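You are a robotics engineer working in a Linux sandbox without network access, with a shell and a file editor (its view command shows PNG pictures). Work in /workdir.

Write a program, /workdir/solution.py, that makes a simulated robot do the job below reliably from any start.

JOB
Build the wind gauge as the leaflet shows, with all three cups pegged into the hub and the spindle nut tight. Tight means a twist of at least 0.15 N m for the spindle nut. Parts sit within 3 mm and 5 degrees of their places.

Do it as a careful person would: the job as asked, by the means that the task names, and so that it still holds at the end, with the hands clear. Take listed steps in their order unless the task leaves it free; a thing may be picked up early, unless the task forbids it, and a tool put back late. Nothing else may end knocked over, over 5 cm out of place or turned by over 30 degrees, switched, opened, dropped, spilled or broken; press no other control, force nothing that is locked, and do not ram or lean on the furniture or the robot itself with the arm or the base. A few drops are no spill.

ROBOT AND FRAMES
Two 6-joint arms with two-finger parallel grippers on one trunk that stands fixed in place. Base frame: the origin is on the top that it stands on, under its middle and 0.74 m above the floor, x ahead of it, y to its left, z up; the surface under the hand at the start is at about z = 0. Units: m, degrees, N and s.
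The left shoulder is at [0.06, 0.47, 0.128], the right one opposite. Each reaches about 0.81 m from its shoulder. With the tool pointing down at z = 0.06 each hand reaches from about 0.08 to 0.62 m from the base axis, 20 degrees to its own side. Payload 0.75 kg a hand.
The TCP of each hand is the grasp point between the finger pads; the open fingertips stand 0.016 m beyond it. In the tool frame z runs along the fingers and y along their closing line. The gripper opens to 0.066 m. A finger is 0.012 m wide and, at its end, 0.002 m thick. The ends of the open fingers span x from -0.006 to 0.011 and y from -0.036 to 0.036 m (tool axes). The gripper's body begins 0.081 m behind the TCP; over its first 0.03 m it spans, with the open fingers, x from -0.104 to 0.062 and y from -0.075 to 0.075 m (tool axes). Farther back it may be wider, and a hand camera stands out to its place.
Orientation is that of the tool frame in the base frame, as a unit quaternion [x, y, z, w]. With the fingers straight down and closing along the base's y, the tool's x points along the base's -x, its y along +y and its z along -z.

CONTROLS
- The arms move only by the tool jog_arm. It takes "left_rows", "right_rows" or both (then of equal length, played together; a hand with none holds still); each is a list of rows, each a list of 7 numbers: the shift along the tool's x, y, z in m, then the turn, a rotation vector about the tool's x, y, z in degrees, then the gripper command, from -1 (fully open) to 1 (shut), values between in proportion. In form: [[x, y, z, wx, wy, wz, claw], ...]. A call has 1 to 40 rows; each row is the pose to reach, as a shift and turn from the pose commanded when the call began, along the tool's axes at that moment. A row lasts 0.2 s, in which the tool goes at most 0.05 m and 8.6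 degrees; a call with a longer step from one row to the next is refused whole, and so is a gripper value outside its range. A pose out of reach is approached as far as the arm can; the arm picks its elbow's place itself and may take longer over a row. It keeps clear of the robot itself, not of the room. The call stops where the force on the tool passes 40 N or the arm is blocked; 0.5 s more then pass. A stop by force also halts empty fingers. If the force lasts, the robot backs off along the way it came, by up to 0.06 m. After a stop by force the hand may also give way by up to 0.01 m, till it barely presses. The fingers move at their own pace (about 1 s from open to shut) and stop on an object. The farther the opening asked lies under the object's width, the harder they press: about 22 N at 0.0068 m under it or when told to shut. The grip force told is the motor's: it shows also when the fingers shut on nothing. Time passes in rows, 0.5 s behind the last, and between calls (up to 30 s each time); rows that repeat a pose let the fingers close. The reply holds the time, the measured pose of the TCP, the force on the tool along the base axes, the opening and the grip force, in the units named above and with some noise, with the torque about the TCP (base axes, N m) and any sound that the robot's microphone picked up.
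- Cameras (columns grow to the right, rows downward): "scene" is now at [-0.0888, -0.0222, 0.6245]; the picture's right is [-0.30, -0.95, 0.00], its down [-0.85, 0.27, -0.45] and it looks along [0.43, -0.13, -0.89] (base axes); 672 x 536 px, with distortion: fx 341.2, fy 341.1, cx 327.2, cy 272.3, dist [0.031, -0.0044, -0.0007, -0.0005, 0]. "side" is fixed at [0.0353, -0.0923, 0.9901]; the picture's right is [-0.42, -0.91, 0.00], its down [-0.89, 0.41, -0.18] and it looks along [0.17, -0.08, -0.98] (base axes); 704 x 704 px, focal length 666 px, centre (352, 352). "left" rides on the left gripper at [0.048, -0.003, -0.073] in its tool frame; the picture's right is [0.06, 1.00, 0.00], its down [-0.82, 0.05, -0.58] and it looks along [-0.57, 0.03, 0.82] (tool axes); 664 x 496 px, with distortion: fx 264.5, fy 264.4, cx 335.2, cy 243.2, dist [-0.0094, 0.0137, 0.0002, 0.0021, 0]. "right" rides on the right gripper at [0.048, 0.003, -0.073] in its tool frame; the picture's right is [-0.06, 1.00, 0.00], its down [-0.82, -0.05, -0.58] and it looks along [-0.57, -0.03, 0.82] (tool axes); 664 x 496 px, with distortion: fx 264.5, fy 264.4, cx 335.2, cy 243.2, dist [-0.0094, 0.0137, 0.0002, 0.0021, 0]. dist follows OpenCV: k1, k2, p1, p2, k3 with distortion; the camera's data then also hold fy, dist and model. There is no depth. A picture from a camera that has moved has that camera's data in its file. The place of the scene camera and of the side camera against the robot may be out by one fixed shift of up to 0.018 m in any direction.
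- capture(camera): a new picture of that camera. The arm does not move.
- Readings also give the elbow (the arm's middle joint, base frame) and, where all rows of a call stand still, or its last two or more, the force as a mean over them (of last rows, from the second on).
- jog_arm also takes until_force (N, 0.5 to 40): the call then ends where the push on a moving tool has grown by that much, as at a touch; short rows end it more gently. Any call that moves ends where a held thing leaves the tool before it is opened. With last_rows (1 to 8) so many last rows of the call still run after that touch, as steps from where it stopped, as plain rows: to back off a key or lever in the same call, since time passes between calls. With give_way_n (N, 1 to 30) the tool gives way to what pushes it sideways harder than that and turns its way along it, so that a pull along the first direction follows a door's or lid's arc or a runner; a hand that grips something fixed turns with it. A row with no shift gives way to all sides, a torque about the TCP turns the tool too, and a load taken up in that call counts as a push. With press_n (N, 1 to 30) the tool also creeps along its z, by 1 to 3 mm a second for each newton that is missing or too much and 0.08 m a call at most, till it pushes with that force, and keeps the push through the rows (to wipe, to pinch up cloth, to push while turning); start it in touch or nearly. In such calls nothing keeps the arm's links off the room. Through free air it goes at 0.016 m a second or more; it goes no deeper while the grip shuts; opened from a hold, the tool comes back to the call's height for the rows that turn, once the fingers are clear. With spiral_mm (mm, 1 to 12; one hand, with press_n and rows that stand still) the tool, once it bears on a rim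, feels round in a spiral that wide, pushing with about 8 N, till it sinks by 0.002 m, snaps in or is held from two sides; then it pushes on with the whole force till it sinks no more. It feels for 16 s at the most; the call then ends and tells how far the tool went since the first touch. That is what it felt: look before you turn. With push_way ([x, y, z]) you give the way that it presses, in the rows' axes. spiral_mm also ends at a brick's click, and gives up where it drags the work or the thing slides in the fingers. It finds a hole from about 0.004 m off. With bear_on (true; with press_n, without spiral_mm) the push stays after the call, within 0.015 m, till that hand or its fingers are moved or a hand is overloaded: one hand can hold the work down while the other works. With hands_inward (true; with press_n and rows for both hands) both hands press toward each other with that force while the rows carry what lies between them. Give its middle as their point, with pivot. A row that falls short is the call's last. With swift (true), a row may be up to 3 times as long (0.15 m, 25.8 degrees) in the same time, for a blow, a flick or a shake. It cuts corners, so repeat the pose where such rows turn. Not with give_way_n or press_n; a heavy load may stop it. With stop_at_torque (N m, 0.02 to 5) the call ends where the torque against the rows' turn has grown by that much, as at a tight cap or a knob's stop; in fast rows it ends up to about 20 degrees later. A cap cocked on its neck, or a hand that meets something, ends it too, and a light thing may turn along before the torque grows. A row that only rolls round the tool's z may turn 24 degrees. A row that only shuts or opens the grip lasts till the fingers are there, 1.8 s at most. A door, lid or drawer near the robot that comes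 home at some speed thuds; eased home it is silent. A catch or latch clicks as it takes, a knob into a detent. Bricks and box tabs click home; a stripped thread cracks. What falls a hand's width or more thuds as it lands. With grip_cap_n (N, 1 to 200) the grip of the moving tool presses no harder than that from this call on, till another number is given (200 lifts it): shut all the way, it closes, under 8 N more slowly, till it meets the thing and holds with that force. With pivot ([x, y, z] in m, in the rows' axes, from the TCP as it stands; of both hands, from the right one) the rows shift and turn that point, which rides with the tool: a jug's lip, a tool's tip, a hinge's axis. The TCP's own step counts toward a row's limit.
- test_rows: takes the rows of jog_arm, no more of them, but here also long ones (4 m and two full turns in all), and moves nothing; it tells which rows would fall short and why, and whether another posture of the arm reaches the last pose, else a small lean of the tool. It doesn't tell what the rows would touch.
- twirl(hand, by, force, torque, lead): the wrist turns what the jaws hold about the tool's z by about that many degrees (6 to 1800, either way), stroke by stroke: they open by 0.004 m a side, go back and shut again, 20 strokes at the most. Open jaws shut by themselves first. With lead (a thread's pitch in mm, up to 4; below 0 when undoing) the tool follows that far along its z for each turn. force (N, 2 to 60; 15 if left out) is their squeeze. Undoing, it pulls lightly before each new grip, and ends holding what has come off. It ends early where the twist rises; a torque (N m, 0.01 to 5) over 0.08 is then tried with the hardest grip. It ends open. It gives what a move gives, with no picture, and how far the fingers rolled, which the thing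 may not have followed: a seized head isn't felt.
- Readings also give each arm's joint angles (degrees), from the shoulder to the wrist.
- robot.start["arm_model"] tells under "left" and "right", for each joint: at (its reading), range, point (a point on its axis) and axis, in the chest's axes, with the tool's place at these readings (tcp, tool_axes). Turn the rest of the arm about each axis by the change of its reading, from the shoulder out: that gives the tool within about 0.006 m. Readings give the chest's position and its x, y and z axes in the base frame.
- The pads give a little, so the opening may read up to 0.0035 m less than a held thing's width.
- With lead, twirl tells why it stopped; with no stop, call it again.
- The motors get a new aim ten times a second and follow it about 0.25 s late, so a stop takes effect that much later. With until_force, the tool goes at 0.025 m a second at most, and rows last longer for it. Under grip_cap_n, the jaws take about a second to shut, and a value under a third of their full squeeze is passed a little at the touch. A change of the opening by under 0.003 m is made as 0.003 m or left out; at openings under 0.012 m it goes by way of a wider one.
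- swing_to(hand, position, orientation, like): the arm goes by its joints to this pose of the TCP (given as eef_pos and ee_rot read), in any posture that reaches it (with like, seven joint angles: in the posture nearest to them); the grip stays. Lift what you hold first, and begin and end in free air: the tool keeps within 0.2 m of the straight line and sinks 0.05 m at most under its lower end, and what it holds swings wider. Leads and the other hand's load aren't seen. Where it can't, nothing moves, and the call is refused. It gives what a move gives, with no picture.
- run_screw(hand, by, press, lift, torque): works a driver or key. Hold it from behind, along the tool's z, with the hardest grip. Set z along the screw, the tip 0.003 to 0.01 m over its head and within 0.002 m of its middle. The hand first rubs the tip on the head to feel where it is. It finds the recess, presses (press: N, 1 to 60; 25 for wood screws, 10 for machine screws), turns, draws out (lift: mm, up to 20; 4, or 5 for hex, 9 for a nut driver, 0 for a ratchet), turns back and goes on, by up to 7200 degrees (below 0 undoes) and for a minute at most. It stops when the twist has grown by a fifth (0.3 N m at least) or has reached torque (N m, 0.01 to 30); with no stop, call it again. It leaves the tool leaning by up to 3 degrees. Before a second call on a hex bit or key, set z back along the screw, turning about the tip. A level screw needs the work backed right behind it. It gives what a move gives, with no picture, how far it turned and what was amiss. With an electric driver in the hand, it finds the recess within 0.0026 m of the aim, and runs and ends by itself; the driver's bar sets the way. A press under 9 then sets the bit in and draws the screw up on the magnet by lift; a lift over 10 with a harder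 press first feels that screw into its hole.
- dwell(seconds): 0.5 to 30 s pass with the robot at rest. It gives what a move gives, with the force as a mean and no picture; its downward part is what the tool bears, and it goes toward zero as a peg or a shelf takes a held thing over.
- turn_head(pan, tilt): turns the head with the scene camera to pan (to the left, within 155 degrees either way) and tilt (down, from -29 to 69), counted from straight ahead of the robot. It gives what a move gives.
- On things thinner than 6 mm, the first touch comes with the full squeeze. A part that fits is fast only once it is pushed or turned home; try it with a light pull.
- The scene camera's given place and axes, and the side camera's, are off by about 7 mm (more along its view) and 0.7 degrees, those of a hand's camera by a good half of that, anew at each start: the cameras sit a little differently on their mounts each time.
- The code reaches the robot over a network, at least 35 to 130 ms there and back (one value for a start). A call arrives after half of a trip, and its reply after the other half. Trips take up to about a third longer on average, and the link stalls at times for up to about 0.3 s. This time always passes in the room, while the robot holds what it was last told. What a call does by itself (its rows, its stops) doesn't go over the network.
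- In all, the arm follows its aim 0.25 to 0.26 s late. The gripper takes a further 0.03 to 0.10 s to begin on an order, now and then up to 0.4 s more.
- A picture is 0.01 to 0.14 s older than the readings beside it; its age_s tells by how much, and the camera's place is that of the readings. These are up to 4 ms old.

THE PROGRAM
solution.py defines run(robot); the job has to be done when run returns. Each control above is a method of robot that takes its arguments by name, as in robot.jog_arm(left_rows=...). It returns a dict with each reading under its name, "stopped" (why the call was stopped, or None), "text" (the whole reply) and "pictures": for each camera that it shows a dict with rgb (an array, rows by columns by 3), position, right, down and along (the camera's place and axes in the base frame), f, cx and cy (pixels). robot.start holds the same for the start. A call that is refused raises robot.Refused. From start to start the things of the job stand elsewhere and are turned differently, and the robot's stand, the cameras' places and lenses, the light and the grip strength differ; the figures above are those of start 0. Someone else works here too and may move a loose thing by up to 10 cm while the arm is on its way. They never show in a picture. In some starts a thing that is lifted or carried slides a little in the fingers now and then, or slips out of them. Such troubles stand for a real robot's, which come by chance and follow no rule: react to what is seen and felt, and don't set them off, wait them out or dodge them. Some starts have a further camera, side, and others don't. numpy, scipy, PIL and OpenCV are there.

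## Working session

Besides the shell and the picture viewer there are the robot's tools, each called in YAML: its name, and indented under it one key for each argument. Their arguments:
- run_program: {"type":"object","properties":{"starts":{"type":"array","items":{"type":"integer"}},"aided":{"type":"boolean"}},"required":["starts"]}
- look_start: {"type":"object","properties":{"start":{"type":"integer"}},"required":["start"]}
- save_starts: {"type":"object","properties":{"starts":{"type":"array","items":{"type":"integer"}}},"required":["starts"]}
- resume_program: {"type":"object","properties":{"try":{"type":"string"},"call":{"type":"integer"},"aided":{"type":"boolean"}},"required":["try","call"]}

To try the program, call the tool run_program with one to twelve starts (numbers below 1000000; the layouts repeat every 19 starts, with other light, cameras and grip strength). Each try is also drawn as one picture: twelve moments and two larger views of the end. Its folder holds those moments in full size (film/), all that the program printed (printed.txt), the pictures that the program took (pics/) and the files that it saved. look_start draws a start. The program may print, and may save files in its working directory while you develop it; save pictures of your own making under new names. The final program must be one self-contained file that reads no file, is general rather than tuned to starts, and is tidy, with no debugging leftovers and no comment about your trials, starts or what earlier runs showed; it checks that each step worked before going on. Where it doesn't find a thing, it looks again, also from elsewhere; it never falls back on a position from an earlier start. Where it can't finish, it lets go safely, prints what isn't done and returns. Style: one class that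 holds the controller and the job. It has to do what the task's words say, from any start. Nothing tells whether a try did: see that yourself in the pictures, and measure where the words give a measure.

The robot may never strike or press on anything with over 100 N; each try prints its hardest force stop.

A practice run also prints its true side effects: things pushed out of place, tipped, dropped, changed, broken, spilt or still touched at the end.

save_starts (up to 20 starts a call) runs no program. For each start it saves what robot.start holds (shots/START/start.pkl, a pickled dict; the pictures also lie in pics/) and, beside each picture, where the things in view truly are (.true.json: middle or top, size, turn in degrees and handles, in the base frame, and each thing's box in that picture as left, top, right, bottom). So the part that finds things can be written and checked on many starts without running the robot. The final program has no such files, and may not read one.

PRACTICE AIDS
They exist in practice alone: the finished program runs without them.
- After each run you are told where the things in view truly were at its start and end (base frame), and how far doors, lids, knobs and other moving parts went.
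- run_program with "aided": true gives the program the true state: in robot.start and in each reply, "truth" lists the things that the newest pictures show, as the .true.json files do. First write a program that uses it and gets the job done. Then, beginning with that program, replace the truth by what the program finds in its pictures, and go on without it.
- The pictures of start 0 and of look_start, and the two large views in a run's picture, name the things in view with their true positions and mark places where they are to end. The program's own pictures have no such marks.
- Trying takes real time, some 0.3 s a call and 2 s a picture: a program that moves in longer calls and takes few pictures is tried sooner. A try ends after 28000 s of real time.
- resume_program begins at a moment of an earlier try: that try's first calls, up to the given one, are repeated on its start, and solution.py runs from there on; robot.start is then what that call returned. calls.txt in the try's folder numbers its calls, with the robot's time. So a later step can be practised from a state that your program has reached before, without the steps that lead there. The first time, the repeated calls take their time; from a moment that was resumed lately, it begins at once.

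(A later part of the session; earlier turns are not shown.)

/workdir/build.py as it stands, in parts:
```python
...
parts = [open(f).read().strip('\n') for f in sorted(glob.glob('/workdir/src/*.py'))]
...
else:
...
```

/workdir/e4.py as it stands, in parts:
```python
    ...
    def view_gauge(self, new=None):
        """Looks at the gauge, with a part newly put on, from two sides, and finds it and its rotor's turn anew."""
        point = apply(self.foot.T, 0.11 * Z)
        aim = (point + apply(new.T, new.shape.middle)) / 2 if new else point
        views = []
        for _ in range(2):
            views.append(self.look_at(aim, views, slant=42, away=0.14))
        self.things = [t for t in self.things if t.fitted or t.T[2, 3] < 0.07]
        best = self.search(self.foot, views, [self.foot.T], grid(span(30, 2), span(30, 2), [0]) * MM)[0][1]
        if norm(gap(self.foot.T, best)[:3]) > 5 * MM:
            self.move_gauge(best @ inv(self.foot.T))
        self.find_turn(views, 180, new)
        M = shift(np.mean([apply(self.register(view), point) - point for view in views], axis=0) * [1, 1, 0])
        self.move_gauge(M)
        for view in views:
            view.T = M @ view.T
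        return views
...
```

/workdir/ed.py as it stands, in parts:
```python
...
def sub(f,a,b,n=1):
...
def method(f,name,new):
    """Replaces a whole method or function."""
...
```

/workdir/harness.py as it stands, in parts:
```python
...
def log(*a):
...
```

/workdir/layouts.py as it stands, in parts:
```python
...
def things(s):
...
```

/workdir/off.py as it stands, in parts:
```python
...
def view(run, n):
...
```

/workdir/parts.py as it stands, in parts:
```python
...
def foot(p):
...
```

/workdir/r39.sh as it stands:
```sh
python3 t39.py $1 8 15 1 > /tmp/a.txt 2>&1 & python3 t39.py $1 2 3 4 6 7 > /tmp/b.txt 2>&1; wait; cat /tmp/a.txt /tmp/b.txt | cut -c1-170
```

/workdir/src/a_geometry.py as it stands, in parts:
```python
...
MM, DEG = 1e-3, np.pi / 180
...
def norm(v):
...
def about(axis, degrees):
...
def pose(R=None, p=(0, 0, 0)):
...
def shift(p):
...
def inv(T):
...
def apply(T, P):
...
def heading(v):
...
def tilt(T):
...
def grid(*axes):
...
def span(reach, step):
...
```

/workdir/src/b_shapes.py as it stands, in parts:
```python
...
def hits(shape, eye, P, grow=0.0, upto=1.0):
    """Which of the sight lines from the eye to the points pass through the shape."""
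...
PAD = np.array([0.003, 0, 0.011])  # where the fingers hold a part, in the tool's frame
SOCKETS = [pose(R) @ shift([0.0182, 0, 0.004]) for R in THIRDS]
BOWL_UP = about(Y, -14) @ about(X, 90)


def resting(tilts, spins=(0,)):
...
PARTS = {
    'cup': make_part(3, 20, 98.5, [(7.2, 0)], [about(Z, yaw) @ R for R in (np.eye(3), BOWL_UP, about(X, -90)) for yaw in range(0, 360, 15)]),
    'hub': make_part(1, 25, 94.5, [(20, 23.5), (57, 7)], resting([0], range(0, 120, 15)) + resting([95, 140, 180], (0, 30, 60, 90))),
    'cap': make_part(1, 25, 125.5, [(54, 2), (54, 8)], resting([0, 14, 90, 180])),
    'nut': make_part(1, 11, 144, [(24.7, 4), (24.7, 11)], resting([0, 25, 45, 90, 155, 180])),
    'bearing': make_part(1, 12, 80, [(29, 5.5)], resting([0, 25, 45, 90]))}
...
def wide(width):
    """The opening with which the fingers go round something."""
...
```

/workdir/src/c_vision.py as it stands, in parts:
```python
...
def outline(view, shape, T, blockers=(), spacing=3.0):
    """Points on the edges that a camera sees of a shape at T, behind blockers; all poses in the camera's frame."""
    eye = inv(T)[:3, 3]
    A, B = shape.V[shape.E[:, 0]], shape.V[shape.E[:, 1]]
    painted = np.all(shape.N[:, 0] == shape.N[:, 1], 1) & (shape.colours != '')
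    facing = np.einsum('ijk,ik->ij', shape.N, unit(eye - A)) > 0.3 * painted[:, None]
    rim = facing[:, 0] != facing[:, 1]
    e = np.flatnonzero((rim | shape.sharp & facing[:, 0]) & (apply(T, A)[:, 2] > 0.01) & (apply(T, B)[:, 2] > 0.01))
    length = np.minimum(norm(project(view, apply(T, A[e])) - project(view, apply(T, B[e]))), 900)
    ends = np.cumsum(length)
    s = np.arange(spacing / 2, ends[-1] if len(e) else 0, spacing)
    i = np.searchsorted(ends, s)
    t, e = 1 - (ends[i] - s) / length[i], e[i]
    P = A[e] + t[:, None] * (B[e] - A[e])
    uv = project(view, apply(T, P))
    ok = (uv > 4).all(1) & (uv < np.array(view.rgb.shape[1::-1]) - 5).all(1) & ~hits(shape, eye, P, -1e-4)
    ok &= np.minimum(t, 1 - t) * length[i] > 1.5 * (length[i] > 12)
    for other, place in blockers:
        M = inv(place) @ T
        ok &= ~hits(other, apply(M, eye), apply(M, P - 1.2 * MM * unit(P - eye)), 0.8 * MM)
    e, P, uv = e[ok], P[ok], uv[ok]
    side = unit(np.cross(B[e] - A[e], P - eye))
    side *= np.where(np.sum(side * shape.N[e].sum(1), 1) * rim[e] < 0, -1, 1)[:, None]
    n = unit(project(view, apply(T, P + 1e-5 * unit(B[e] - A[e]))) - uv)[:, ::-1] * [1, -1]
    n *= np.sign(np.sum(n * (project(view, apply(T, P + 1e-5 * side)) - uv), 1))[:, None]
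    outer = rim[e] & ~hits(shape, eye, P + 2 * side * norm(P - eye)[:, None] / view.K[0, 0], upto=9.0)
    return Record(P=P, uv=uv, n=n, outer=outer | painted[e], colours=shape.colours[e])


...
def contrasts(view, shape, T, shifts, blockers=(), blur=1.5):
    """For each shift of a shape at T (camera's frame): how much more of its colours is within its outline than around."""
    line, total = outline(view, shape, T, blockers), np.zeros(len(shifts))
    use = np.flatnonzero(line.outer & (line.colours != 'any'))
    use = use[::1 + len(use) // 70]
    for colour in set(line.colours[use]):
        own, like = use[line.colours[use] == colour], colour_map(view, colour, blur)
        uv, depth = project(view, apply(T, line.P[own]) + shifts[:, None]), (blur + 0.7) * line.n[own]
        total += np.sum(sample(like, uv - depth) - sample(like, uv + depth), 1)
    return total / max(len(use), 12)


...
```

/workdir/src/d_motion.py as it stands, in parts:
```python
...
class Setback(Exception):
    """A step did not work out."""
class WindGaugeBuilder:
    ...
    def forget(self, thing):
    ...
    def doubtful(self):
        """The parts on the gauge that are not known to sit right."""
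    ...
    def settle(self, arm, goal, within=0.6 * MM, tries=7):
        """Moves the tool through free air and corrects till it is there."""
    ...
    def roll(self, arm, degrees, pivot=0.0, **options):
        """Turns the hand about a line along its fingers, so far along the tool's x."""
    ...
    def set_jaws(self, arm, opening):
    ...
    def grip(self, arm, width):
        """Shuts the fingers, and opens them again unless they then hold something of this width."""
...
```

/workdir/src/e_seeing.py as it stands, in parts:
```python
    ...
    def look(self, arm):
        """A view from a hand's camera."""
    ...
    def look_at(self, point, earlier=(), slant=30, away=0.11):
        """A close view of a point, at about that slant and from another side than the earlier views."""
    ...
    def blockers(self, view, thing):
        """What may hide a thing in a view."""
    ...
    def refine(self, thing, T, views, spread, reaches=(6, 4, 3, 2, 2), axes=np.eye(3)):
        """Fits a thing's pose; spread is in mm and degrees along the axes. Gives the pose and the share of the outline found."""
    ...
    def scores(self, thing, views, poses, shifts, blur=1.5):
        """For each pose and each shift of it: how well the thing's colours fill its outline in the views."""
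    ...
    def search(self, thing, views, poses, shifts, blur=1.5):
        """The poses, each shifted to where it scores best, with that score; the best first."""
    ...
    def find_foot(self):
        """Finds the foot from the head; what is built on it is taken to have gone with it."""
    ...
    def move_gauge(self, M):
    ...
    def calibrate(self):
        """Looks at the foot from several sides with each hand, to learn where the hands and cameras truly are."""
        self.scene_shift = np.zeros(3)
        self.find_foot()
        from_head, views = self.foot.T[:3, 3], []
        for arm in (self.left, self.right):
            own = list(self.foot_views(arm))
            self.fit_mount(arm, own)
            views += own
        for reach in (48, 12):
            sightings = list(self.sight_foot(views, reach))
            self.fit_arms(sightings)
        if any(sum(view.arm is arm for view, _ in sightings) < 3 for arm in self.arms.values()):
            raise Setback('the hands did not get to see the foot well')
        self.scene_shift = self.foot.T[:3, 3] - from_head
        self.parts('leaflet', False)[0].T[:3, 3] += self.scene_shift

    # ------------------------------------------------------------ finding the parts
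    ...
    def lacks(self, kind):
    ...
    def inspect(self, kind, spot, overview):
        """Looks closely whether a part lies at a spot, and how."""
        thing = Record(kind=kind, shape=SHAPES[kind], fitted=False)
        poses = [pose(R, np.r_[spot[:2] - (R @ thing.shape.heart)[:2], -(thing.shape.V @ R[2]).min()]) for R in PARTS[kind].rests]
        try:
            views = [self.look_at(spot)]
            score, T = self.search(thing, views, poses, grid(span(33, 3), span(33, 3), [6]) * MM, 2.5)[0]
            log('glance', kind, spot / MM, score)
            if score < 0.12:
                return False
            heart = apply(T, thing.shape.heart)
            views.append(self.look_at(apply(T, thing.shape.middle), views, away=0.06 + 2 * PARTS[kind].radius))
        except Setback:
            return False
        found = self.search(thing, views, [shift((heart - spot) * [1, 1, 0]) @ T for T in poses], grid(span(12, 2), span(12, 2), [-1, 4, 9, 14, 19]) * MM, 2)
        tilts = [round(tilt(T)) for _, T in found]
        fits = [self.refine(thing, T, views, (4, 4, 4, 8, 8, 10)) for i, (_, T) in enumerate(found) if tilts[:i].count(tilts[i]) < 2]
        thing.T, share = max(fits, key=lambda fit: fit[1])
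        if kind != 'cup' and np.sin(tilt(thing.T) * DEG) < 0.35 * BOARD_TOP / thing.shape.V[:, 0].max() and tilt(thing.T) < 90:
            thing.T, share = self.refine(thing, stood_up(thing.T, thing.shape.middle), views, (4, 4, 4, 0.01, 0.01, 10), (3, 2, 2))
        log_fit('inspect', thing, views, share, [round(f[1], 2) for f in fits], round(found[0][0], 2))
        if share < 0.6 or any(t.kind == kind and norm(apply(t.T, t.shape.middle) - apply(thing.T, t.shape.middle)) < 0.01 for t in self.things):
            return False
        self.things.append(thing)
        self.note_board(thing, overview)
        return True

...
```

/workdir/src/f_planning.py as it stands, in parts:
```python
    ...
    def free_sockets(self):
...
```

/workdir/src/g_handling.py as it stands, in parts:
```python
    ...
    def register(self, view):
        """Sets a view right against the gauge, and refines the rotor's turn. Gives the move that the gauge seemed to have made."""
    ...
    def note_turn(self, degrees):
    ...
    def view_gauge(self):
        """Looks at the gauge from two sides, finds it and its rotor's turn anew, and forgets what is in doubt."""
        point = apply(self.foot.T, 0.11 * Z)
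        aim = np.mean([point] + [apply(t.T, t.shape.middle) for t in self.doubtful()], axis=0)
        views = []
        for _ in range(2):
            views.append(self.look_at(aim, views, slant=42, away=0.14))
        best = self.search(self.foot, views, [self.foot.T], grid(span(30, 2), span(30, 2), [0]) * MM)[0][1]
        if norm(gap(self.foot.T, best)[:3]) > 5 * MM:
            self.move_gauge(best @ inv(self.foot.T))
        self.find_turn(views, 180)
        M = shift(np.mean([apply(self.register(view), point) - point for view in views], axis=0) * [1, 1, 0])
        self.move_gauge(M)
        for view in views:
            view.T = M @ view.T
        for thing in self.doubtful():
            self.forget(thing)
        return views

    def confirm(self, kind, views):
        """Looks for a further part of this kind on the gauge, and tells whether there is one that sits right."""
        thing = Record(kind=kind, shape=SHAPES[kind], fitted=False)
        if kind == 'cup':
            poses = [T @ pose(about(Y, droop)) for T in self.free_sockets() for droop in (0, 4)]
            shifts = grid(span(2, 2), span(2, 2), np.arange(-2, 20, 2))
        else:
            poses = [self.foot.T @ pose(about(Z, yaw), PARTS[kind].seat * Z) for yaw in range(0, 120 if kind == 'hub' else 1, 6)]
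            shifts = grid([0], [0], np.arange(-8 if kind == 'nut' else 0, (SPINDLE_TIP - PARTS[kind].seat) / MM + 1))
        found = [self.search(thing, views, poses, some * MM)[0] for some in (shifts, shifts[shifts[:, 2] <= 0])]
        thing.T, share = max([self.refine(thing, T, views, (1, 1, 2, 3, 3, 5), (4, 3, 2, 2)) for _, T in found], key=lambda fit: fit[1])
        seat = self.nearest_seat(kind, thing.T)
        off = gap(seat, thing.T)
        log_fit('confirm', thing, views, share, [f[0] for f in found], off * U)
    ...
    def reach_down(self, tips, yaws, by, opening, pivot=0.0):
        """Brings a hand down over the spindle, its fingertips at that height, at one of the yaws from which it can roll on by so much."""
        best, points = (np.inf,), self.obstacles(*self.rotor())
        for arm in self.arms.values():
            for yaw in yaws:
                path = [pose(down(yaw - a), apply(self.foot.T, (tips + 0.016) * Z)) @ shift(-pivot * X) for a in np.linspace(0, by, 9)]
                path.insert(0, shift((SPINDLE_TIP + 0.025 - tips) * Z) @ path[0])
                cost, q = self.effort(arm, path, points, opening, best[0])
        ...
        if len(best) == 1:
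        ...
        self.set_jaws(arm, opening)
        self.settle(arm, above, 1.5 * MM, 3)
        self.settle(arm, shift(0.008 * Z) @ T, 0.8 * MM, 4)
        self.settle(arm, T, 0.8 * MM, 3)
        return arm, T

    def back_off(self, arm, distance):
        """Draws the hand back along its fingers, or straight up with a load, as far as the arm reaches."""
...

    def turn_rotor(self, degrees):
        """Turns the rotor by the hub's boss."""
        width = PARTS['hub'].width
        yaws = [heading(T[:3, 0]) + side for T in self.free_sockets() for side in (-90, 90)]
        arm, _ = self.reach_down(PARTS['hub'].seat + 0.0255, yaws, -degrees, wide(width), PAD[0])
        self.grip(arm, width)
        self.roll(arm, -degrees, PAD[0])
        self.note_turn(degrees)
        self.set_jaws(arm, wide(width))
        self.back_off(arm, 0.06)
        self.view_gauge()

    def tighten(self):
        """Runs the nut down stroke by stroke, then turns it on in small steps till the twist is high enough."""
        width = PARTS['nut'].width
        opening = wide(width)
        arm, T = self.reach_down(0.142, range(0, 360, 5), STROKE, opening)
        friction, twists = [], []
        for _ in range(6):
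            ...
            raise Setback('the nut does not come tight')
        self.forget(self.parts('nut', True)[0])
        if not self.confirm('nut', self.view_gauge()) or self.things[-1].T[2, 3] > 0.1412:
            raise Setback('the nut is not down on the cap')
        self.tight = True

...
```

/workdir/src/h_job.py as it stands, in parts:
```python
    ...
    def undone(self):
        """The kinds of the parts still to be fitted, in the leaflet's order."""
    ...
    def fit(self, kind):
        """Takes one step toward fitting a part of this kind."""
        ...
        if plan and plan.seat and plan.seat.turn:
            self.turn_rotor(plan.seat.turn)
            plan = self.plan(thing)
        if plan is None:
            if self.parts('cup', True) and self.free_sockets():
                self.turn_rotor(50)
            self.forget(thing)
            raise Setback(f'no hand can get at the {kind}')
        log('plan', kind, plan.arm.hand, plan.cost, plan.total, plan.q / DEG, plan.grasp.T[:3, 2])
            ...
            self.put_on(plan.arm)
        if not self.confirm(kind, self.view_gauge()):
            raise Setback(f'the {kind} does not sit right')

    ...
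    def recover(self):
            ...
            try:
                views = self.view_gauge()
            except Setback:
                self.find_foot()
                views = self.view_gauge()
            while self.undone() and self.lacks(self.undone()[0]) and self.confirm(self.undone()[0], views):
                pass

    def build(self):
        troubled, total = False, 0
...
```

View /workdir/v/a.jpg

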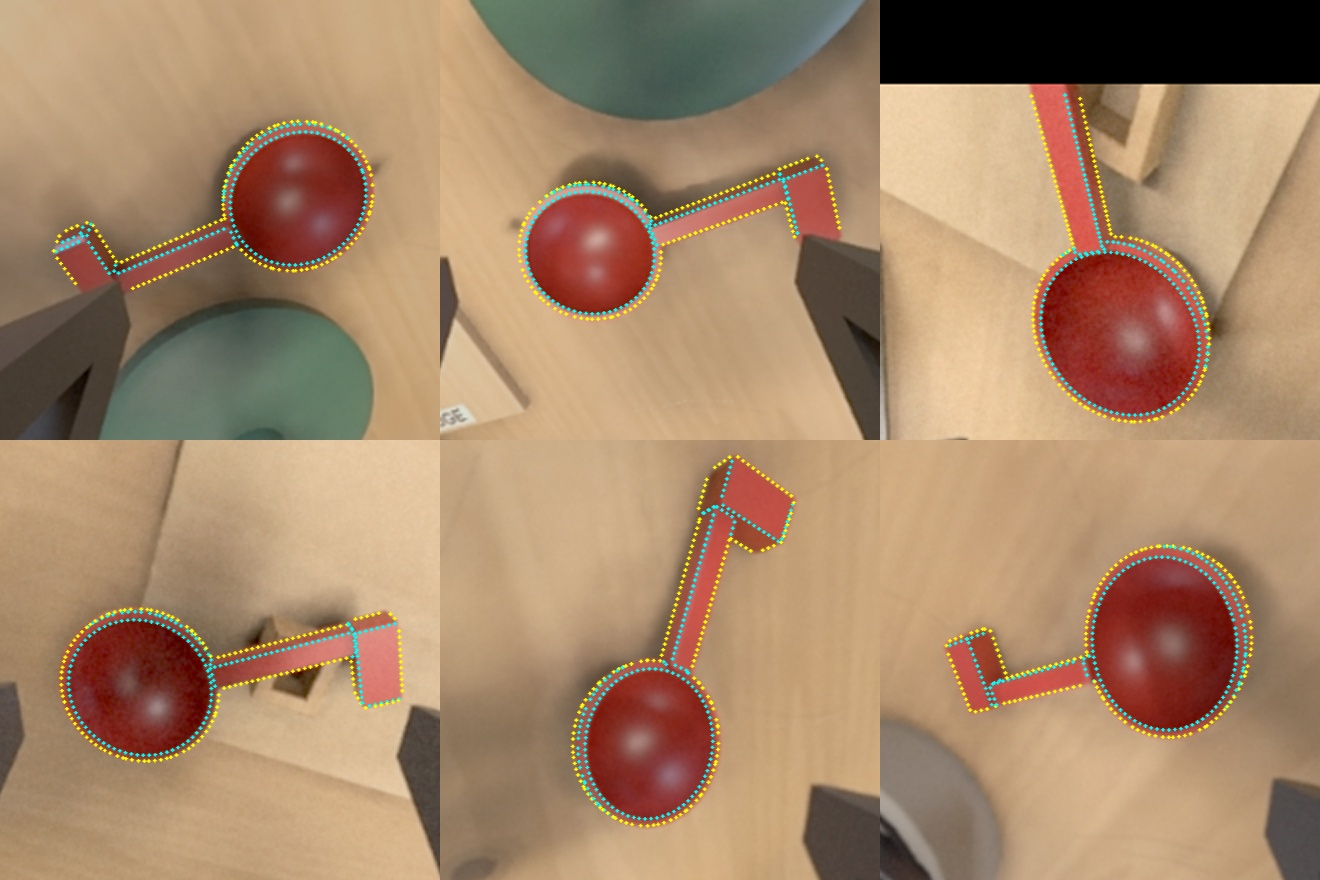

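```bash
cd /workdir; cat > e6.py <<'EOF'
from ed import *
sub('c','''    ok = (uv > 4).all(1) & (uv < np.array(view.rgb.shape[1::-1]) - 5).all(1) & ~hits(shape, eye, P, -1e-4)
    ok &= np.minimum(t, 1 - t) * length[i] > 1.5 * (length[i] > 12)
''','''    whole = ~hits(shape, eye, P, -1e-4) & (np.minimum(t, 1 - t) * length[i] > 1.5 * (length[i] > 12))
    ok = whole & (uv > 4).all(1) & (uv < np.array(view.rgb.shape[1::-1]) - 5).all(1)
''')
sub('c','outer=outer | painted[e], colours=shape.colours[e])','outer=outer | painted[e], colours=shape.colours[e], shown=ok.sum() / max(whole.sum(), 1))')
sub('c','    return total / max(len(use), 12)','    return total * line.shown / max(len(use), 12)')
sub('b',"BOWL_UP = about(Y, -14) @ about(X, 90)\n","BOWL_UP = about(Y, -14) @ about(X, 90)\nCUP_RESTS = (np.eye(3), BOWL_UP, about(X, 90), about(Y, 12) @ about(X, 90), about(X, -90))\n")
sub('b',"for R in (np.eye(3), BOWL_UP, about(X, -90)) for yaw in range(0, 360, 15)]","for R in CUP_RESTS for yaw in range(0, 360, 6)]")
sub('e','''        tilts = [round(tilt(T)) for _, T in found]
        fits = [self.refine(thing, T, views, (4, 4, 4, 8, 8, 10)) for i, (_, T) in enumerate(found) if tilts[:i].count(tilts[i]) < 2]
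        thing.T, share = max(fits, key=lambda fit: fit[1])
''','''        rests = [T[2, :3].round(1).tolist() for _, T in found]
        starts = [T for i, (_, T) in enumerate(found) if rests[:i].count(rests[i]) < 2]
        fits = [self.refine(thing, T, views, (4, 4, 4, 8, 8, 10)) for T in starts[:14]]
        thing.T, share = max(fits, key=lambda fit: fit[1] + self.scores(thing, views, [fit[0]], np.zeros((1, 3))).item())
''')
sub('e',"views = [self.look_at(spot)]","views = [self.look_at(spot, away=0.13 if kind == 'cup' else 0.11)]")
sub('e',"away=0.06 + 2 * PARTS[kind].radius)","away=0.07 + np.ptp(thing.shape.V[:, 0]) / 2)")
EOF
python3 e6.py; bash r39.sh cup | cut -c1-62,100-
```

```text
8 53 cup old 0.83 OK  0.85 [-1.8 -2.2  0.1] 90 90 [0.85, 0.84,0.28, 0.3] 0.72 4.9
8 60 cup old 0.92 OK  0.93 [-1.1 -0.9 -0.6] 91 90 [0.93, 0.93,0.41, 0.24] 0.62 4.9
8 66 cup old 0.83 OK  0.89 [-2.   0.4 -1.8] 1 1 [0.89, 0.46, 048, 0.46] 0.63 4.8
8 250 cup old 0.87 OK  0.85 [ 0.2 -2.4 -0.9] 89 90 [0.85, 0.54 0.49, 0.38] 0.68 4.6
8 287 cup old 0.90 OK  0.9 [ 0.8 -1.7 -0.8] 90 90 [0.9, 0.9, 054, 0.49] 0.65 5.0
15 52 cup old 0.94 OK  0.94 [ 0.2  1.4 -0.9] 90 90 [0.94, 0.940.42, 0.3] 0.64 5.2
15 60 cup old 0.87 OK  0.91 [ 0.6  1.3 -1.2] 1 1 [0.91, 0.89, 3, 0.4] 0.61 5.6
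15 69 cup old 0.91 OK  0.92 [ 0.5  0.2 -1.7] 90 90 [0.92, 0.92.41, 0.34] 0.61 4.9
15 364 cup old 0.85 OK  0.87 [-0.2  0.1 -1.7] 90 90 [0.87, 0.8, 0.3, 0.41] 0.65 4.6
1 53 cup old 0.45 OK  0.89 [ 0.6  2.1 -2.8] 89 90 [0.89, 0.89,0.4, 0.3] 0.66 5.3
1 63 cup old 0.67 OK  0.86 [ 4.2 -0.5 -4.2] 1 1 [0.86, 0.83, 027, 0.39] 0.66 4.9
1 69 cup old 0.51 OK  0.88 [ 2.5 -0.8 -3. ] 89 90 [0.88, 0.88,.49, 0.51] 0.5 5.3
1 75 cup old 0.44 OK  0.81 [ 2.7 -0.9 -3.3] 90 90 [0.81, 0.8, .43, 0.45] 0.6 4.6
1 82 cup old 0.19 no  0.19 [-26.2  25.2  15.5] 89 90 [0.18, 0.2, 0.09, 0.14] 0.19 4.7
1 118 cup old 0.80 OK  0.92 [ 0.9  2.1 -2.9] 89 90 [0.92, 0.45.33, 0.39] 0.68 5.2
1 125 cup old 0.52 OK  0.88 [ 2.7 -0.9 -3.2] 90 90 [0.88, 0.88 0.57, 0.55] 0.52 5.4
1 131 cup old 0.16 OK  0.81 [ 2.8 -1.1 -2.9] 89 90 [0.81, 0.810.54, 0.39] 0.64 4.9
1 174 cup old 0.51 OK  0.89 [ 2.5 -0.8 -3.1] 89 90 [0.89, 0.89 0.51, 0.47] 0.5 6.0
1 180 cup old 0.44 OK  0.81 [ 2.7 -1.2 -3.1] 89 90 [0.81, 0.810.47, 0.43] 0.61 4.9
1 189 cup old 0.46 OK  0.89 [ 2.5 -0.4 -3.3] 90 90 [0.89, 0.890.28, 0.29] 0.5 5.4
1 195 cup old 0.63 OK  0.88 [ 3.4 -0.7 -2.9] 89 90 [0.87, 0.88.65, 0.39] 0.64 5.2
1 324 cup old 0.84 OK  0.87 [-1.2  0.7  1.1] 90 90 [0.87, 0.62.43, 0.52] 0.64 5.1
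1 428 cup old 0.40 OK  0.82 [ 2.5 -0.2 -3.3] 90 90 [0.82, 0.810.42, 0.39] 0.55 4.8
1 435 cup old 0.51 OK  0.82 [ 2.5 -1.3 -3.1] 90 90 [0.81, 0.820.41, 0.28] 0.57 4.6
1 444 cup old 0.69 OK  0.93 [ 2.4 -0.9 -3.1] 90 90 [0.92, 0.91 0.28, 0.3] 0.45 5.3
1 526 cup old 0.08 no  0.08 [-31.   38.5  -1.6] 89 90 [0.08, 005, 0.04, 0.04] 0.09 4.9
1 543 cup old 0.85 OK  0.89 [ 0.4  2.4 -1.4] 91 90 [0.89, 0.89 0.15, 0.15] 0.7 5.2
2 45 cup old 0.87 OK  0.89 [-4.4 -0.5 -1.5] 90 90 [0.88, 0.89,.33, 0.37] 0.71 5.5
2 51 cup old 0.83 OK  0.84 [-1.8 -0.6 -1. ] 91 90 [0.84, 0.84,0.48, 0.32] 0.63 5.2
2 57 cup old 0.91 OK  0.86 [-3.3  0.2 -1.6] 1 1 [0.86, 0.86, 037, 0.27] 0.57 5.2
3 52 cup old 0.78 OK  0.9 [ 0.3  2.  -1.4] 90 90 [0.9, 0.9, 0. 0.22] 0.65 5.4
3 58 cup old 0.67 OK  0.85 [ 2.4  1.4 -0.9] 2 1 [0.85, 0.45, 0, 0.22] 0.62 5.0
3 65 cup old 0.68 OK  0.93 [ 2.9  3.1 -1.7] 90 90 [0.93, 0.93,0.32, 0.26] 0.56 5.5
3 364 cup old 0.88 OK  0.87 [ 2.3 -0.6 -0.9] 91 90 [0.87, 0.87.23, 0.27] 0.7 5.0
4 47 cup old 0.87 OK  0.88 [-0.6  0.2 -1.5] 90 90 [0.87, 0.88,0.38, 0.3] 0.74 4.8
4 54 cup old 0.91 OK  0.87 [-2.4 -1.2 -1. ] 91 90 [0.85, 0.87,.31, 0.27] 0.55 5.1
4 60 cup old 0.85 OK  0.9 [-1.7  0.1 -2.4] 1 1 [0.9, 0.45, 0.8, 0.45] 0.62 4.8
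6 46 cup old 0.84 OK  0.83 [-0.2  0.  -0.5] 1 1 [0.83, 0.43, 027, 0.29] 0.64 4.7
6 53 cup old 0.77 OK  0.83 [ 0.2  0.3 -1.1] 90 90 [0.83, 0.83,42, 0.33] 0.66 5.2
6 60 cup old 0.84 OK  0.86 [0.7 0.  0.4] 91 90 [0.86, 0.53, 0.5, 0.44] 0.69 5.1
6 232 cup old 0.90 OK  0.89 [ 0.3 -1.2 -2.6] 90 90 [0.88, 0.89 0.37, 0.51] 0.66 5.1
7 49 cup old 0.41 OK  0.92 [ 1.4  1.5 -1.4] 90 90 [0.92, 0.92,.39, 0.39] 0.62 4.8
7 57 cup old 0.80 OK  0.88 [ 3.9  0.1 -3.3] 1 1 [0.88, 0.85, 041, 0.29] 0.6 5.1
7 67 cup old 0.92 OK  0.94 [ 4.   4.  -2.4] 90 90 [0.94, 0.94,0.19, 0.35] 0.67 4.8
7 73 cup old 0.23 no  0.22 [ -5.7 -32.6  13.6] 88 90 [0.22, 0., 0.12, 0.14] 0.23 5.6
7 79 cup old 0.09 no  0.12 [ 173.3 -255.6   20. ] 4 90 [0.12, .07, 0.05, 0.05] 0.12 5.2
7 117 cup old 0.49 OK  0.91 [ 1.2  1.7 -1.4] 90 90 [0.91, 0.91 0.47, 0.45] 0.58 5.2
7 123 cup old 0.22 no  0.23 [ -6.3 -35.   10.2] 88 90 [0.2, 0.5, 0.12, 0.12] 0.23 5.1
7 168 cup old 0.40 OK  0.92 [ 1.1  1.1 -1.7] 90 90 [0.92, 0.920.37, 0.36] 0.65 5.1
7 174 cup old 0.22 no  0.22 [ -6.9 -35.3  11.1] 87 90 [0.22, 02, 0.07, 0.12] 0.23 4.7
7 185 cup old 0.53 OK  0.9 [ 1.2  1.5 -1.1] 90 90 [0.89, 0.9, .41, 0.39] 0.6 4.6
7 191 cup old 0.41 no  0.22 [ -6.8 -35.2  10.4] 87 90 [0.19, 015, 0.15, 0.09] 0.24 5.4
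7 286 cup old 0.44 OK  0.92 [ 0.8  1.1 -1.7] 90 90 [0.92, 0.92 0.36, 0.39] 0.65 4.8
7 292 cup old 0.22 no  0.24 [ -5.4 -32.2  10.6] 89 90 [0.23, 011, 0.07, 0.12] 0.23 4.9
7 303 cup old 0.45 OK  0.9 [ 1.2  1.6 -1.3] 90 90 [0.9, 0.9, 07, 0.36] 0.61 4.6
7 309 cup old 0.27 no  0.27 [ -5.9 -34.1  10.1] 87 90 [0.27, 01, 0.12, 0.11] 0.24 4.6
7 414 cup old 0.45 OK  0.93 [ 1.2  1.5 -1.4] 90 90 [0.93, 0.930.4, 0.39] 0.65 4.6
7 420 cup old 0.21 no  0.23 [ -6.7 -35.1  10.3] 88 90 [0.23, 018, 0.09, 0.14] 0.24 4.9
7 429 cup old 0.93 OK  0.93 [ 1.2 -0.  -1.9] 90 90 [0.93, 0.93 0.34, 0.2] 0.66 5.1
```

```bash
cd /workdir; bash r39.sh hub,cap,nut,bearing | cut -c1-120; python3 t23.py 2>&1 | grep -v -E "^  " | cut -c1-120
```

```text
8 73 hub old 0.91 OK  0.92 [ 2.8  0.3 -3.1] 0 0 [0.91, 0.89, 0.38, 0.33, 0.31, 0.23, 0.32, 0.27, 0.25, 0.23, 0.17, 0.25,
8 80 cap old 0.94 OK  0.94 [3.6 0.1 0.1] 0 0 [0.94, 0.88, 0.95, 0.94, 0.13, 0.08] 0.7 0.6
8 88 nut old 0.96 OK  0.96 [ 3.6 -2.1 -1.3] 46 46 [0.96, 0.81, 0.47, 0.45, 0.49, 0.49, 0.51, 0.4, 0.37, 0.29] 0.74 0.7
8 94 bearing old 0.88 OK  0.87 [ 2.7  1.1 -1.5] 0 0 [0.87, 0.67, 0.59, 0.23, 0.26, 0.26, 0.24] 0.58 0.7
8 480 cap old 0.94 OK  0.94 [4.5 0.6 0.6] 0 0 [0.94, 0.89, 0.94, 0.94, 0.14, 0.13] 0.63 0.5
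15 76 hub old 0.90 OK  0.91 [ 0.2  0.8 -2.4] 0 0 [0.91, 0.77, 0.38, 0.27, 0.36, 0.31, 0.31, 0.31, 0.29, 0.23, 0.37, 0.23
15 84 cap old 0.92 OK  0.92 [ 0.  -0.6 -0.1] 0 0 [0.91, 0.92, 0.92, 0.86, 0.15, 0.16] 0.58 0.5
15 90 nut old 0.96 OK  0.96 [-0.1  0.6 -1.5] 0 0 [0.6, 0.75, 0.96, 0.74, 0.84, 0.87, 0.7, 0.74, 0.36, 0.44] 0.69 0.7
15 100 bearing old 0.90 OK  0.91 [-0.1  0.9 -2.1] 0 0 [0.91, 0.53, 0.61, 0.63, 0.52, 0.37, 0.39] 0.65 0.7
15 236 nut old 0.95 OK  0.95 [ 0.1  0.4 -1.5] 0 0 [0.72, 0.58, 0.95, 0.86, 0.78, 0.68, 0.69, 0.76, 0.32, 0.47] 0.68 0.7
15 508 cap old 0.95 OK  0.95 [-0.6  0.  -0.3] 0 0 [0.88, 0.95, 0.95, 0.95, 0.13, 0.11] 0.6 0.6
1 88 hub old 0.66 OK  0.91 [-0.4  0.8 -1.3] 0 0 [0.91, 0.74, 0.4, 0.28, 0.35, 0.32, 0.25, 0.24, 0.21, 0.31, 0.32, 0.19, 
1 95 cap old 0.82 OK  0.83 [-0.9  0.1  1.6] 0 0 [0.68, 0.75, 0.82, 0.58, 0.13, 0.15] 0.43 0.6
1 101 nut old 0.81 OK  0.93 [ 0.5  1.2 -2.7] 0 0 [0.93, 0.64, 0.62, 0.9, 0.73, 0.67, 0.72, 0.61, 0.46, 0.37] 0.68 0.7
1 107 bearing old 0.66 OK  0.75 [-0.2 -0.8 -0.3] 0 0 [0.75, 0.38, 0.41, 0.27, 0.22, 0.25, 0.27] 0.6 0.7
2 64 hub old 0.91 OK  0.93 [-0.7  1.  -4.3] 0 0 [0.93, 0.92, 0.34, 0.26, 0.23, 0.26, 0.27, 0.2, 0.27, 0.18, 0.26, 0.22, 
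2 71 cap old 0.90 OK  0.89 [-1.6  0.1 -2.2] 0 0 [0.89, 0.83, 0.89, 0.89, 0.11, 0.08] 0.62 0.6
2 78 nut old 0.94 OK  0.96 [-1.2  0.  -4.7] 0 0 [0.85, 0.58, 0.51, 0.96, 0.5, 0.6, 0.4, 0.47, 0.34, 0.34] 0.63 0.8
2 85 bearing old 0.75 OK  0.78 [-0.7  0.9 -1.2] 0 0 [0.78, 0.29, 0.5, 0.45, 0.31, 0.29, 0.28] 0.61 0.8
3 72 hub old 0.89 OK  0.9 [ 1.7  0.2 -2.3] 0 0 [0.9, 0.75, 0.4, 0.31, 0.39, 0.27, 0.3, 0.28, 0.27, 0.24, 0.31, 0.26, 0.2
3 79 cap old 0.91 OK  0.92 [ 2.2 -1.   0.2] 0 0 [0.92, 0.86, 0.91, 0.92, 0.1, 0.07] 0.77 0.5
3 85 nut old 0.95 OK  0.95 [ 1.2 -1.8 -0.4] 0 0 [0.71, 0.85, 0.69, 0.95, 0.81, 0.83, 0.76, 0.7, 0.39, 0.37] 0.73 0.7
3 93 bearing old 0.85 OK  0.85 [ 1.  -1.2 -0.8] 0 0 [0.85, 0.44, 0.35, 0.61, 0.74, 0.36, 0.35] 0.56 0.7
4 67 hub old 0.89 OK  0.87 [ 0.3 -1.7 -2.7] 0 0 [0.84, 0.61, 0.38, 0.35, 0.26, 0.31, 0.27, 0.31, 0.27, 0.32, 0.25, 0.22,
4 74 cap old 0.90 OK  0.91 [-0.5 -1.8  0.4] 0 0 [0.84, 0.91, 0.9, 0.91, 0.12, 0.17] 0.64 0.5
4 81 nut old 0.97 OK  0.96 [-0.1 -0.5 -1.3] 0 0 [0.59, 0.62, 0.96, 0.86, 0.75, 0.72, 0.8, 0.67, 0.36, 0.41] 0.68 0.7
4 88 bearing old 0.85 OK  0.85 [-0.7 -2.2 -0.8] 0 0 [0.85, 0.32, 0.47, 0.42, 0.44, 0.26, 0.3] 0.66 0.7
4 468 nut old 0.92 OK  0.91 [-0.4  0.  -1.4] 0 0 [0.91, 0.83, 0.7, 0.64, 0.68, 0.63, 0.65, 0.61, 0.38, 0.48] 0.58 0.7
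4 488 nut old 0.93 OK  0.91 [-0.5 -0.4 -1.8] 0 0 [0.9, 0.6, 0.75, 0.89, 0.6, 0.65, 0.49, 0.77, 0.7, 0.47] 0.55 0.7
6 67 hub old 0.93 OK  0.94 [ 0.4  0.6 -1.7] 0 0 [0.95, 0.84, 0.36, 0.38, 0.37, 0.28, 0.26, 0.35, 0.24, 0.27, 0.36, 0.3, 
6 73 cap old 0.95 OK  0.95 [0.2 0.2 0.2] 0 0 [0.95, 0.88, 0.95, 0.95, 0.14, 0.12] 0.67 0.5
6 81 nut old 0.94 OK  0.94 [ 0.4 -2.2 -0.5] 0 0 [0.84, 0.76, 0.74, 0.78, 0.86, 0.94, 0.8, 0.77, 0.47, 0.45] 0.7 0.7
6 88 bearing old 0.89 OK  0.87 [-0.1 -1.7 -2. ] 0 0 [0.87, 0.42, 0.41, 0.5, 0.52, 0.31, 0.31] 0.6 0.7
6 264 nut old 0.94 OK  0.92 [ 0.9 -1.5 -2. ] 0 0 [0.94, 0.66, 0.64, 0.86, 0.7, 0.7, 0.81, 0.79, 0.47, 0.5] 0.6 0.7
7 86 hub old 0.66 OK  0.91 [-3.9 -0.9 -2.3] 0 0 [0.91, 0.91, 0.29, 0.28, 0.29, 0.26, 0.43, 0.29, 0.26, 0.3, 0.24, 0.26, 
7 92 cap old 0.91 OK  0.91 [-7.6 -0.4 -0.2] 0 0 [0.91, 0.86, 0.92, 0.92, 0.09, 0.07] 0.71 0.5
7 100 nut old 0.93 OK  0.94 [-2.8  2.2 -0.5] 0 0 [0.61, 0.75, 0.67, 0.94, 0.75, 0.69, 0.6, 0.89, 0.42, 0.46] 0.71 0.7
7 106 bearing old 0.84 OK  0.86 [-4.2 -1.7 -1.5] 0 0 [0.87, 0.5, 0.66, 0.48, 0.56, 0.4, 0.44] 0.54 0.7
024 184 bearing True [-4.3 -0.6 -1. ] 91 90 0.8
024 190 hub True [-4.2  0.1 -2.8] 140 140 3.1
024 196 cap True [-4.  -0.3 -1.8] 180 180 0.7
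024 202 nut True [-4.1  0.4 -0.7] 179 180 0.8
023_start5 77 cap True [-5.4  2.  -0.9] 0 0 0.8
023_start0 86 cap True [-4.5  0.4 -1.3] 12 12 0.8
023_start8 94 nut True [-1.7  5.6 -2.4] 46 46 0.9
023_start0 100 nut True [-3.6  0.5  0. ] 0 0 1.0
023_start0 70 cup True [-3.  -0.1 -1.6] 2 1 5.4
(227, 278) True (array([ 438.6, -418.7,   13.1]), np.float64(90.70012165534092))
(278, 227) True (array([ 438.6, -418.8,   13.2]), np.float64(90.68461320835596))
(452, 227) True (array([ 438.5, -418.8,   13.4]), np.float64(90.68375952803326))
023_start0 94 bearing True [-5.1  0.2 -2. ] 0 0 0.9
023_start5 84 bearing True [-3.5  0.9 -1.2] 0 0 0.9
023_start8 120 bearing True [-2.3  7.1 -2.2] 0 0 0.9
023_start15 88 bearing True [-0.3  3.1 -2.8] 0 0 0.9
```

```bash
cd /workdir; cat > e7.py <<'EOF'
from ed import *
sub('g','''        for thing in self.doubtful():
            self.forget(thing)
        return views
''','''        return views

    def check_gauge(self):
        """Brings the record of what sits on the gauge up to date."""
        views = self.view_gauge()
        for thing in self.doubtful():
            self.forget(thing)
        for cup in self.parts('cup', True) if 'cap' in self.undone() else ():
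            shown = np.mean([outline(v, cup.shape, inv(v.T) @ cup.T, self.blockers(v, cup)).shown for v in views])
            if shown > 0.4 and self.search(cup, views, [cup.T], grid(*[span(6, 2)] * 3) * MM)[0][0] < 0.25 * shown:
                log('absent cup', shown)
                self.forget(cup)
        while self.undone() and self.lacks(self.undone()[0]) and self.confirm(self.undone()[0], views):
            pass
''')
sub('g',"finds it and its rotor's turn anew, and forgets what is in doubt.","and finds it and its rotor's turn anew.")
method('g','turn_rotor','''
    def turn_rotor(self, degrees):
        """Turns the rotor by the hub's boss or, once the cups hide that, by pushing a cup's arm with the fingertips."""
        if self.free_sockets():
            width, yaws = PARTS['hub'].width, [heading(T[:3, 0]) + side for T in self.free_sockets() for side in (-90, 90)]
            arm, _ = self.reach_down(PARTS['hub'].seat + 0.0255, yaws, -degrees, wide(width), PAD[0])
            self.grip(arm, width)
            self.roll(arm, -degrees, PAD[0])
            self.set_jaws(arm, wide(width))
        else:
            yaws, sweep = [heading(cup.T[:3, 0]) - 35 * np.sign(degrees) for cup in self.parts('cup', True)], degrees + 25 * np.sign(degrees)
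            arm, _ = self.reach_down(PARTS['cup'].seat + 0.012, yaws, -sweep, 0, 0.05)
            self.roll(arm, -sweep, 0.05)
            self.roll(arm, 12 * np.sign(degrees), 0.05)
        self.note_turn(degrees)
        self.back_off(arm, 0.06)
        self.check_gauge()
''')
sub('g','''        self.settle(arm, above, 1.5 * MM, 3)
''','''        self.settle(arm, above, 1.5 * MM, 3)
        T = pose(T[:3, :3], apply(self.register(self.look(arm)), T[:3, 3]))
''')
sub('g','''        self.forget(self.parts('nut', True)[0])
        if not self.confirm('nut', self.view_gauge()) or self.things[-1].T[2, 3] > 0.1412:
''','''        self.parts('nut', True)[0].fitted = False
        self.check_gauge()
        if self.undone() or self.parts('nut', True)[0].T[2, 3] > 0.1412:
''')
sub('h','''        if not self.confirm(kind, self.view_gauge()):
            raise''','''        before = len(self.undone())
        self.check_gauge()
        if len(self.undone()) >= before:
            raise''')
sub('h','''            if self.parts('cup', True) and self.free_sockets():
                self.turn_rotor(50)
            self.forget(thing)
''','''            if self.parts('cup', True):
                self.turn_rotor(50)
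            self.forget(thing)
''')
sub('h','''            try:
                views = self.view_gauge()
            except Setback:
                self.find_foot()
                views = self.view_gauge()
            while self.undone() and self.lacks(self.undone()[0]) and self.confirm(self.undone()[0], views):
                pass
''','''            try:
                self.check_gauge()
            except Setback:
                self.find_foot()
                self.check_gauge()
''')
sub('e','''        self.scene_shift = self.foot.T[:3, 3] - from_head
        self.parts('leaflet', False)[0].T[:3, 3] += self.scene_shift
''','''        from_hands = self.foot.T[:3, 3]
        self.scene_shift = from_hands - from_head
        self.find_foot()
        log('again', (self.foot.T[:3, 3] - from_hands) / MM)
        if norm(self.foot.T[:3, 3] - from_hands) > 5 * MM:
            raise Setback('the foot has moved meanwhile')
        self.move_gauge(shift(from_hands) @ inv(self.foot.T))
''')
EOF
python3 e7.py; python3 build.py dev; python3 layouts.py | cut -c1-200
```

```text
1656 lines
0 foo(34,-5) lea(60,-6 y-91) hub(32,-28 y-89) cup(32,17 y-91) bea(23,-41) cap(31,-18,z12 t12) nut(16,-11) cup(13,-3 y-35) cup(23,13,z17 y-99)
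1 foo(34,-5) lea(60,-5 y-90) hub(32,-30 y-88) cup(34,19 y-90) bea(35,-15) cap(21,-30,z14) nut(20,-16) cup(12,-3 y-36) cup(46,23,z24 y33)
2 foo(34,-15) hub(33,-38 y-94) cup(34,7 y-92) bea(23,-19) cap(45,-43,z14) nut(31,-57) cup(21,-3 y17) cup(29,24 y-179)
3 foo(34,-5) lea(61,-6 y-89) hub(34,-29 y-90) cup(34,19 y-90) bea(24,-22,z15) cap(25,-43) nut(18,-16) cup(23,4 y13) cup(18,17,z15 y11)
4 foo(34,-10) lea(61,-12 y-88) hub(34,-34 y-90) cup(34,14 y-90) bea(40,-48) cap(42,-29,z14) nut(17,-20) cup(15,-2 y-40) cup(28,25 y177)
5 foo(29,-5) lea(56,-5 y-89) hub(29,-29 y-90) cup(28,19 y-96) bea(29,-17) cap(40,2) nut(7,-11) cup(20,30,z10 y177 t107) cup(13,15,z15 y-53)
6 foo(34,-15) lea(60,-15 y-90) hub(33,-41 y-101) cup(34,9 y-90) bea(23,-10) cap(42,-38,z14) nut(24,-18) cup(29,-3 y57) cup(41,-5 y-18)
7 foo(34,-15) lea(60,-15 y-91) hub(33,-38 y-91) cup(34,9 y-90) bea(39,-37,z15) cap(27,-53) nut(19,-32,z15) cup(25,-10 y82) cup(15,12 y-79)
8 foo(34,-5) lea(60,-8 y-90) hub(34,-29 y-90) cup(34,19 y-90) bea(41,-30,z15) cap(32,-42) nut(18,-36,z11 t46) cup(22,5 y147) cup(7,12 y66)
9 foo(34,-10) lea(61,-10 y-88) hub(34,-34 y-90) cup(34,14 y-90) bea(36,-20) cap(24,-27,z14) nut(46,-14) cup(15,-18 y16) cup(42,3 y170)
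10 foo(34,-5) lea(61,-7 y-91) hub(34,-29 y-90) cup(34,19 y-90) bea(42,-19) cap(35,-42) nut(23,-13) cup(52,21,z11 y69 t107) cup(15,-2 y-70)
11 hub(28,-29 y-90) cup(29,19 y-90) bea(35,-38,z13 t29) cap(16,-15) nut(25,-44) cup(24,4 y-20) cup(15,13,z15 y44)
12 foo(34,-5) lea(61,-3 y-89) hub(34,-29 y-90) cup(31,18 y-88) bea(33,-43) cap(20,-6) nut(45,-12) cup(14,14 y-62) cup(43,27,z12 y41)
13 foo(34,-5) lea(61,-4 y-89) hub(33,-29 y-92) cup(33,18 y-94) bea(32,-16) cap(21,-4) nut(48,-32,z15) cup(18,7 y38) cup(41,9,z12 y-137)
14 foo(34,-5) lea(61,-4 y-88) hub(32,-30 y-82) cup(33,18 y-90) bea(35,-15) cap(26,-22,z12 t13) nut(30,-39,z11 t44) cup(16,15,z12 y-118) cup(37,7 y-178)
15 foo(34,-10) lea(60,-9 y-91) hub(32,-33 y-89) cup(31,13 y-86) bea(45,-6) cap(23,-32,z14) nut(18,-10) cup(38,5,z12 y-102) cup(12,6 y-64)
16 foo(34,-5) lea(61,-7 y-91) hub(34,-29 y-90) cup(31,17 y-92) bea(18,-37,z13 t29) cap(11,-27) nut(14,-11) cup(20,3 y-114) cup(39,18,z19 y119 t74)
17 foo(34,-5) lea(61,-4 y-90) hub(32,-30 y-87) cup(34,19 y-90) bea(44,-10) cap(18,-8) nut(22,-31,z15) cup(31,5 y-22) cup(15,4 y-161)
18 foo(34,-5) lea(61,-6 y-92) hub(33,-30 y-84) cup(32,17 y-89) bea(42,-35,z15) cap(43,-23,z14) nut(48,-36,z15) cup(18,21,z12 y161) cup(42,16,z17 y-163)
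```

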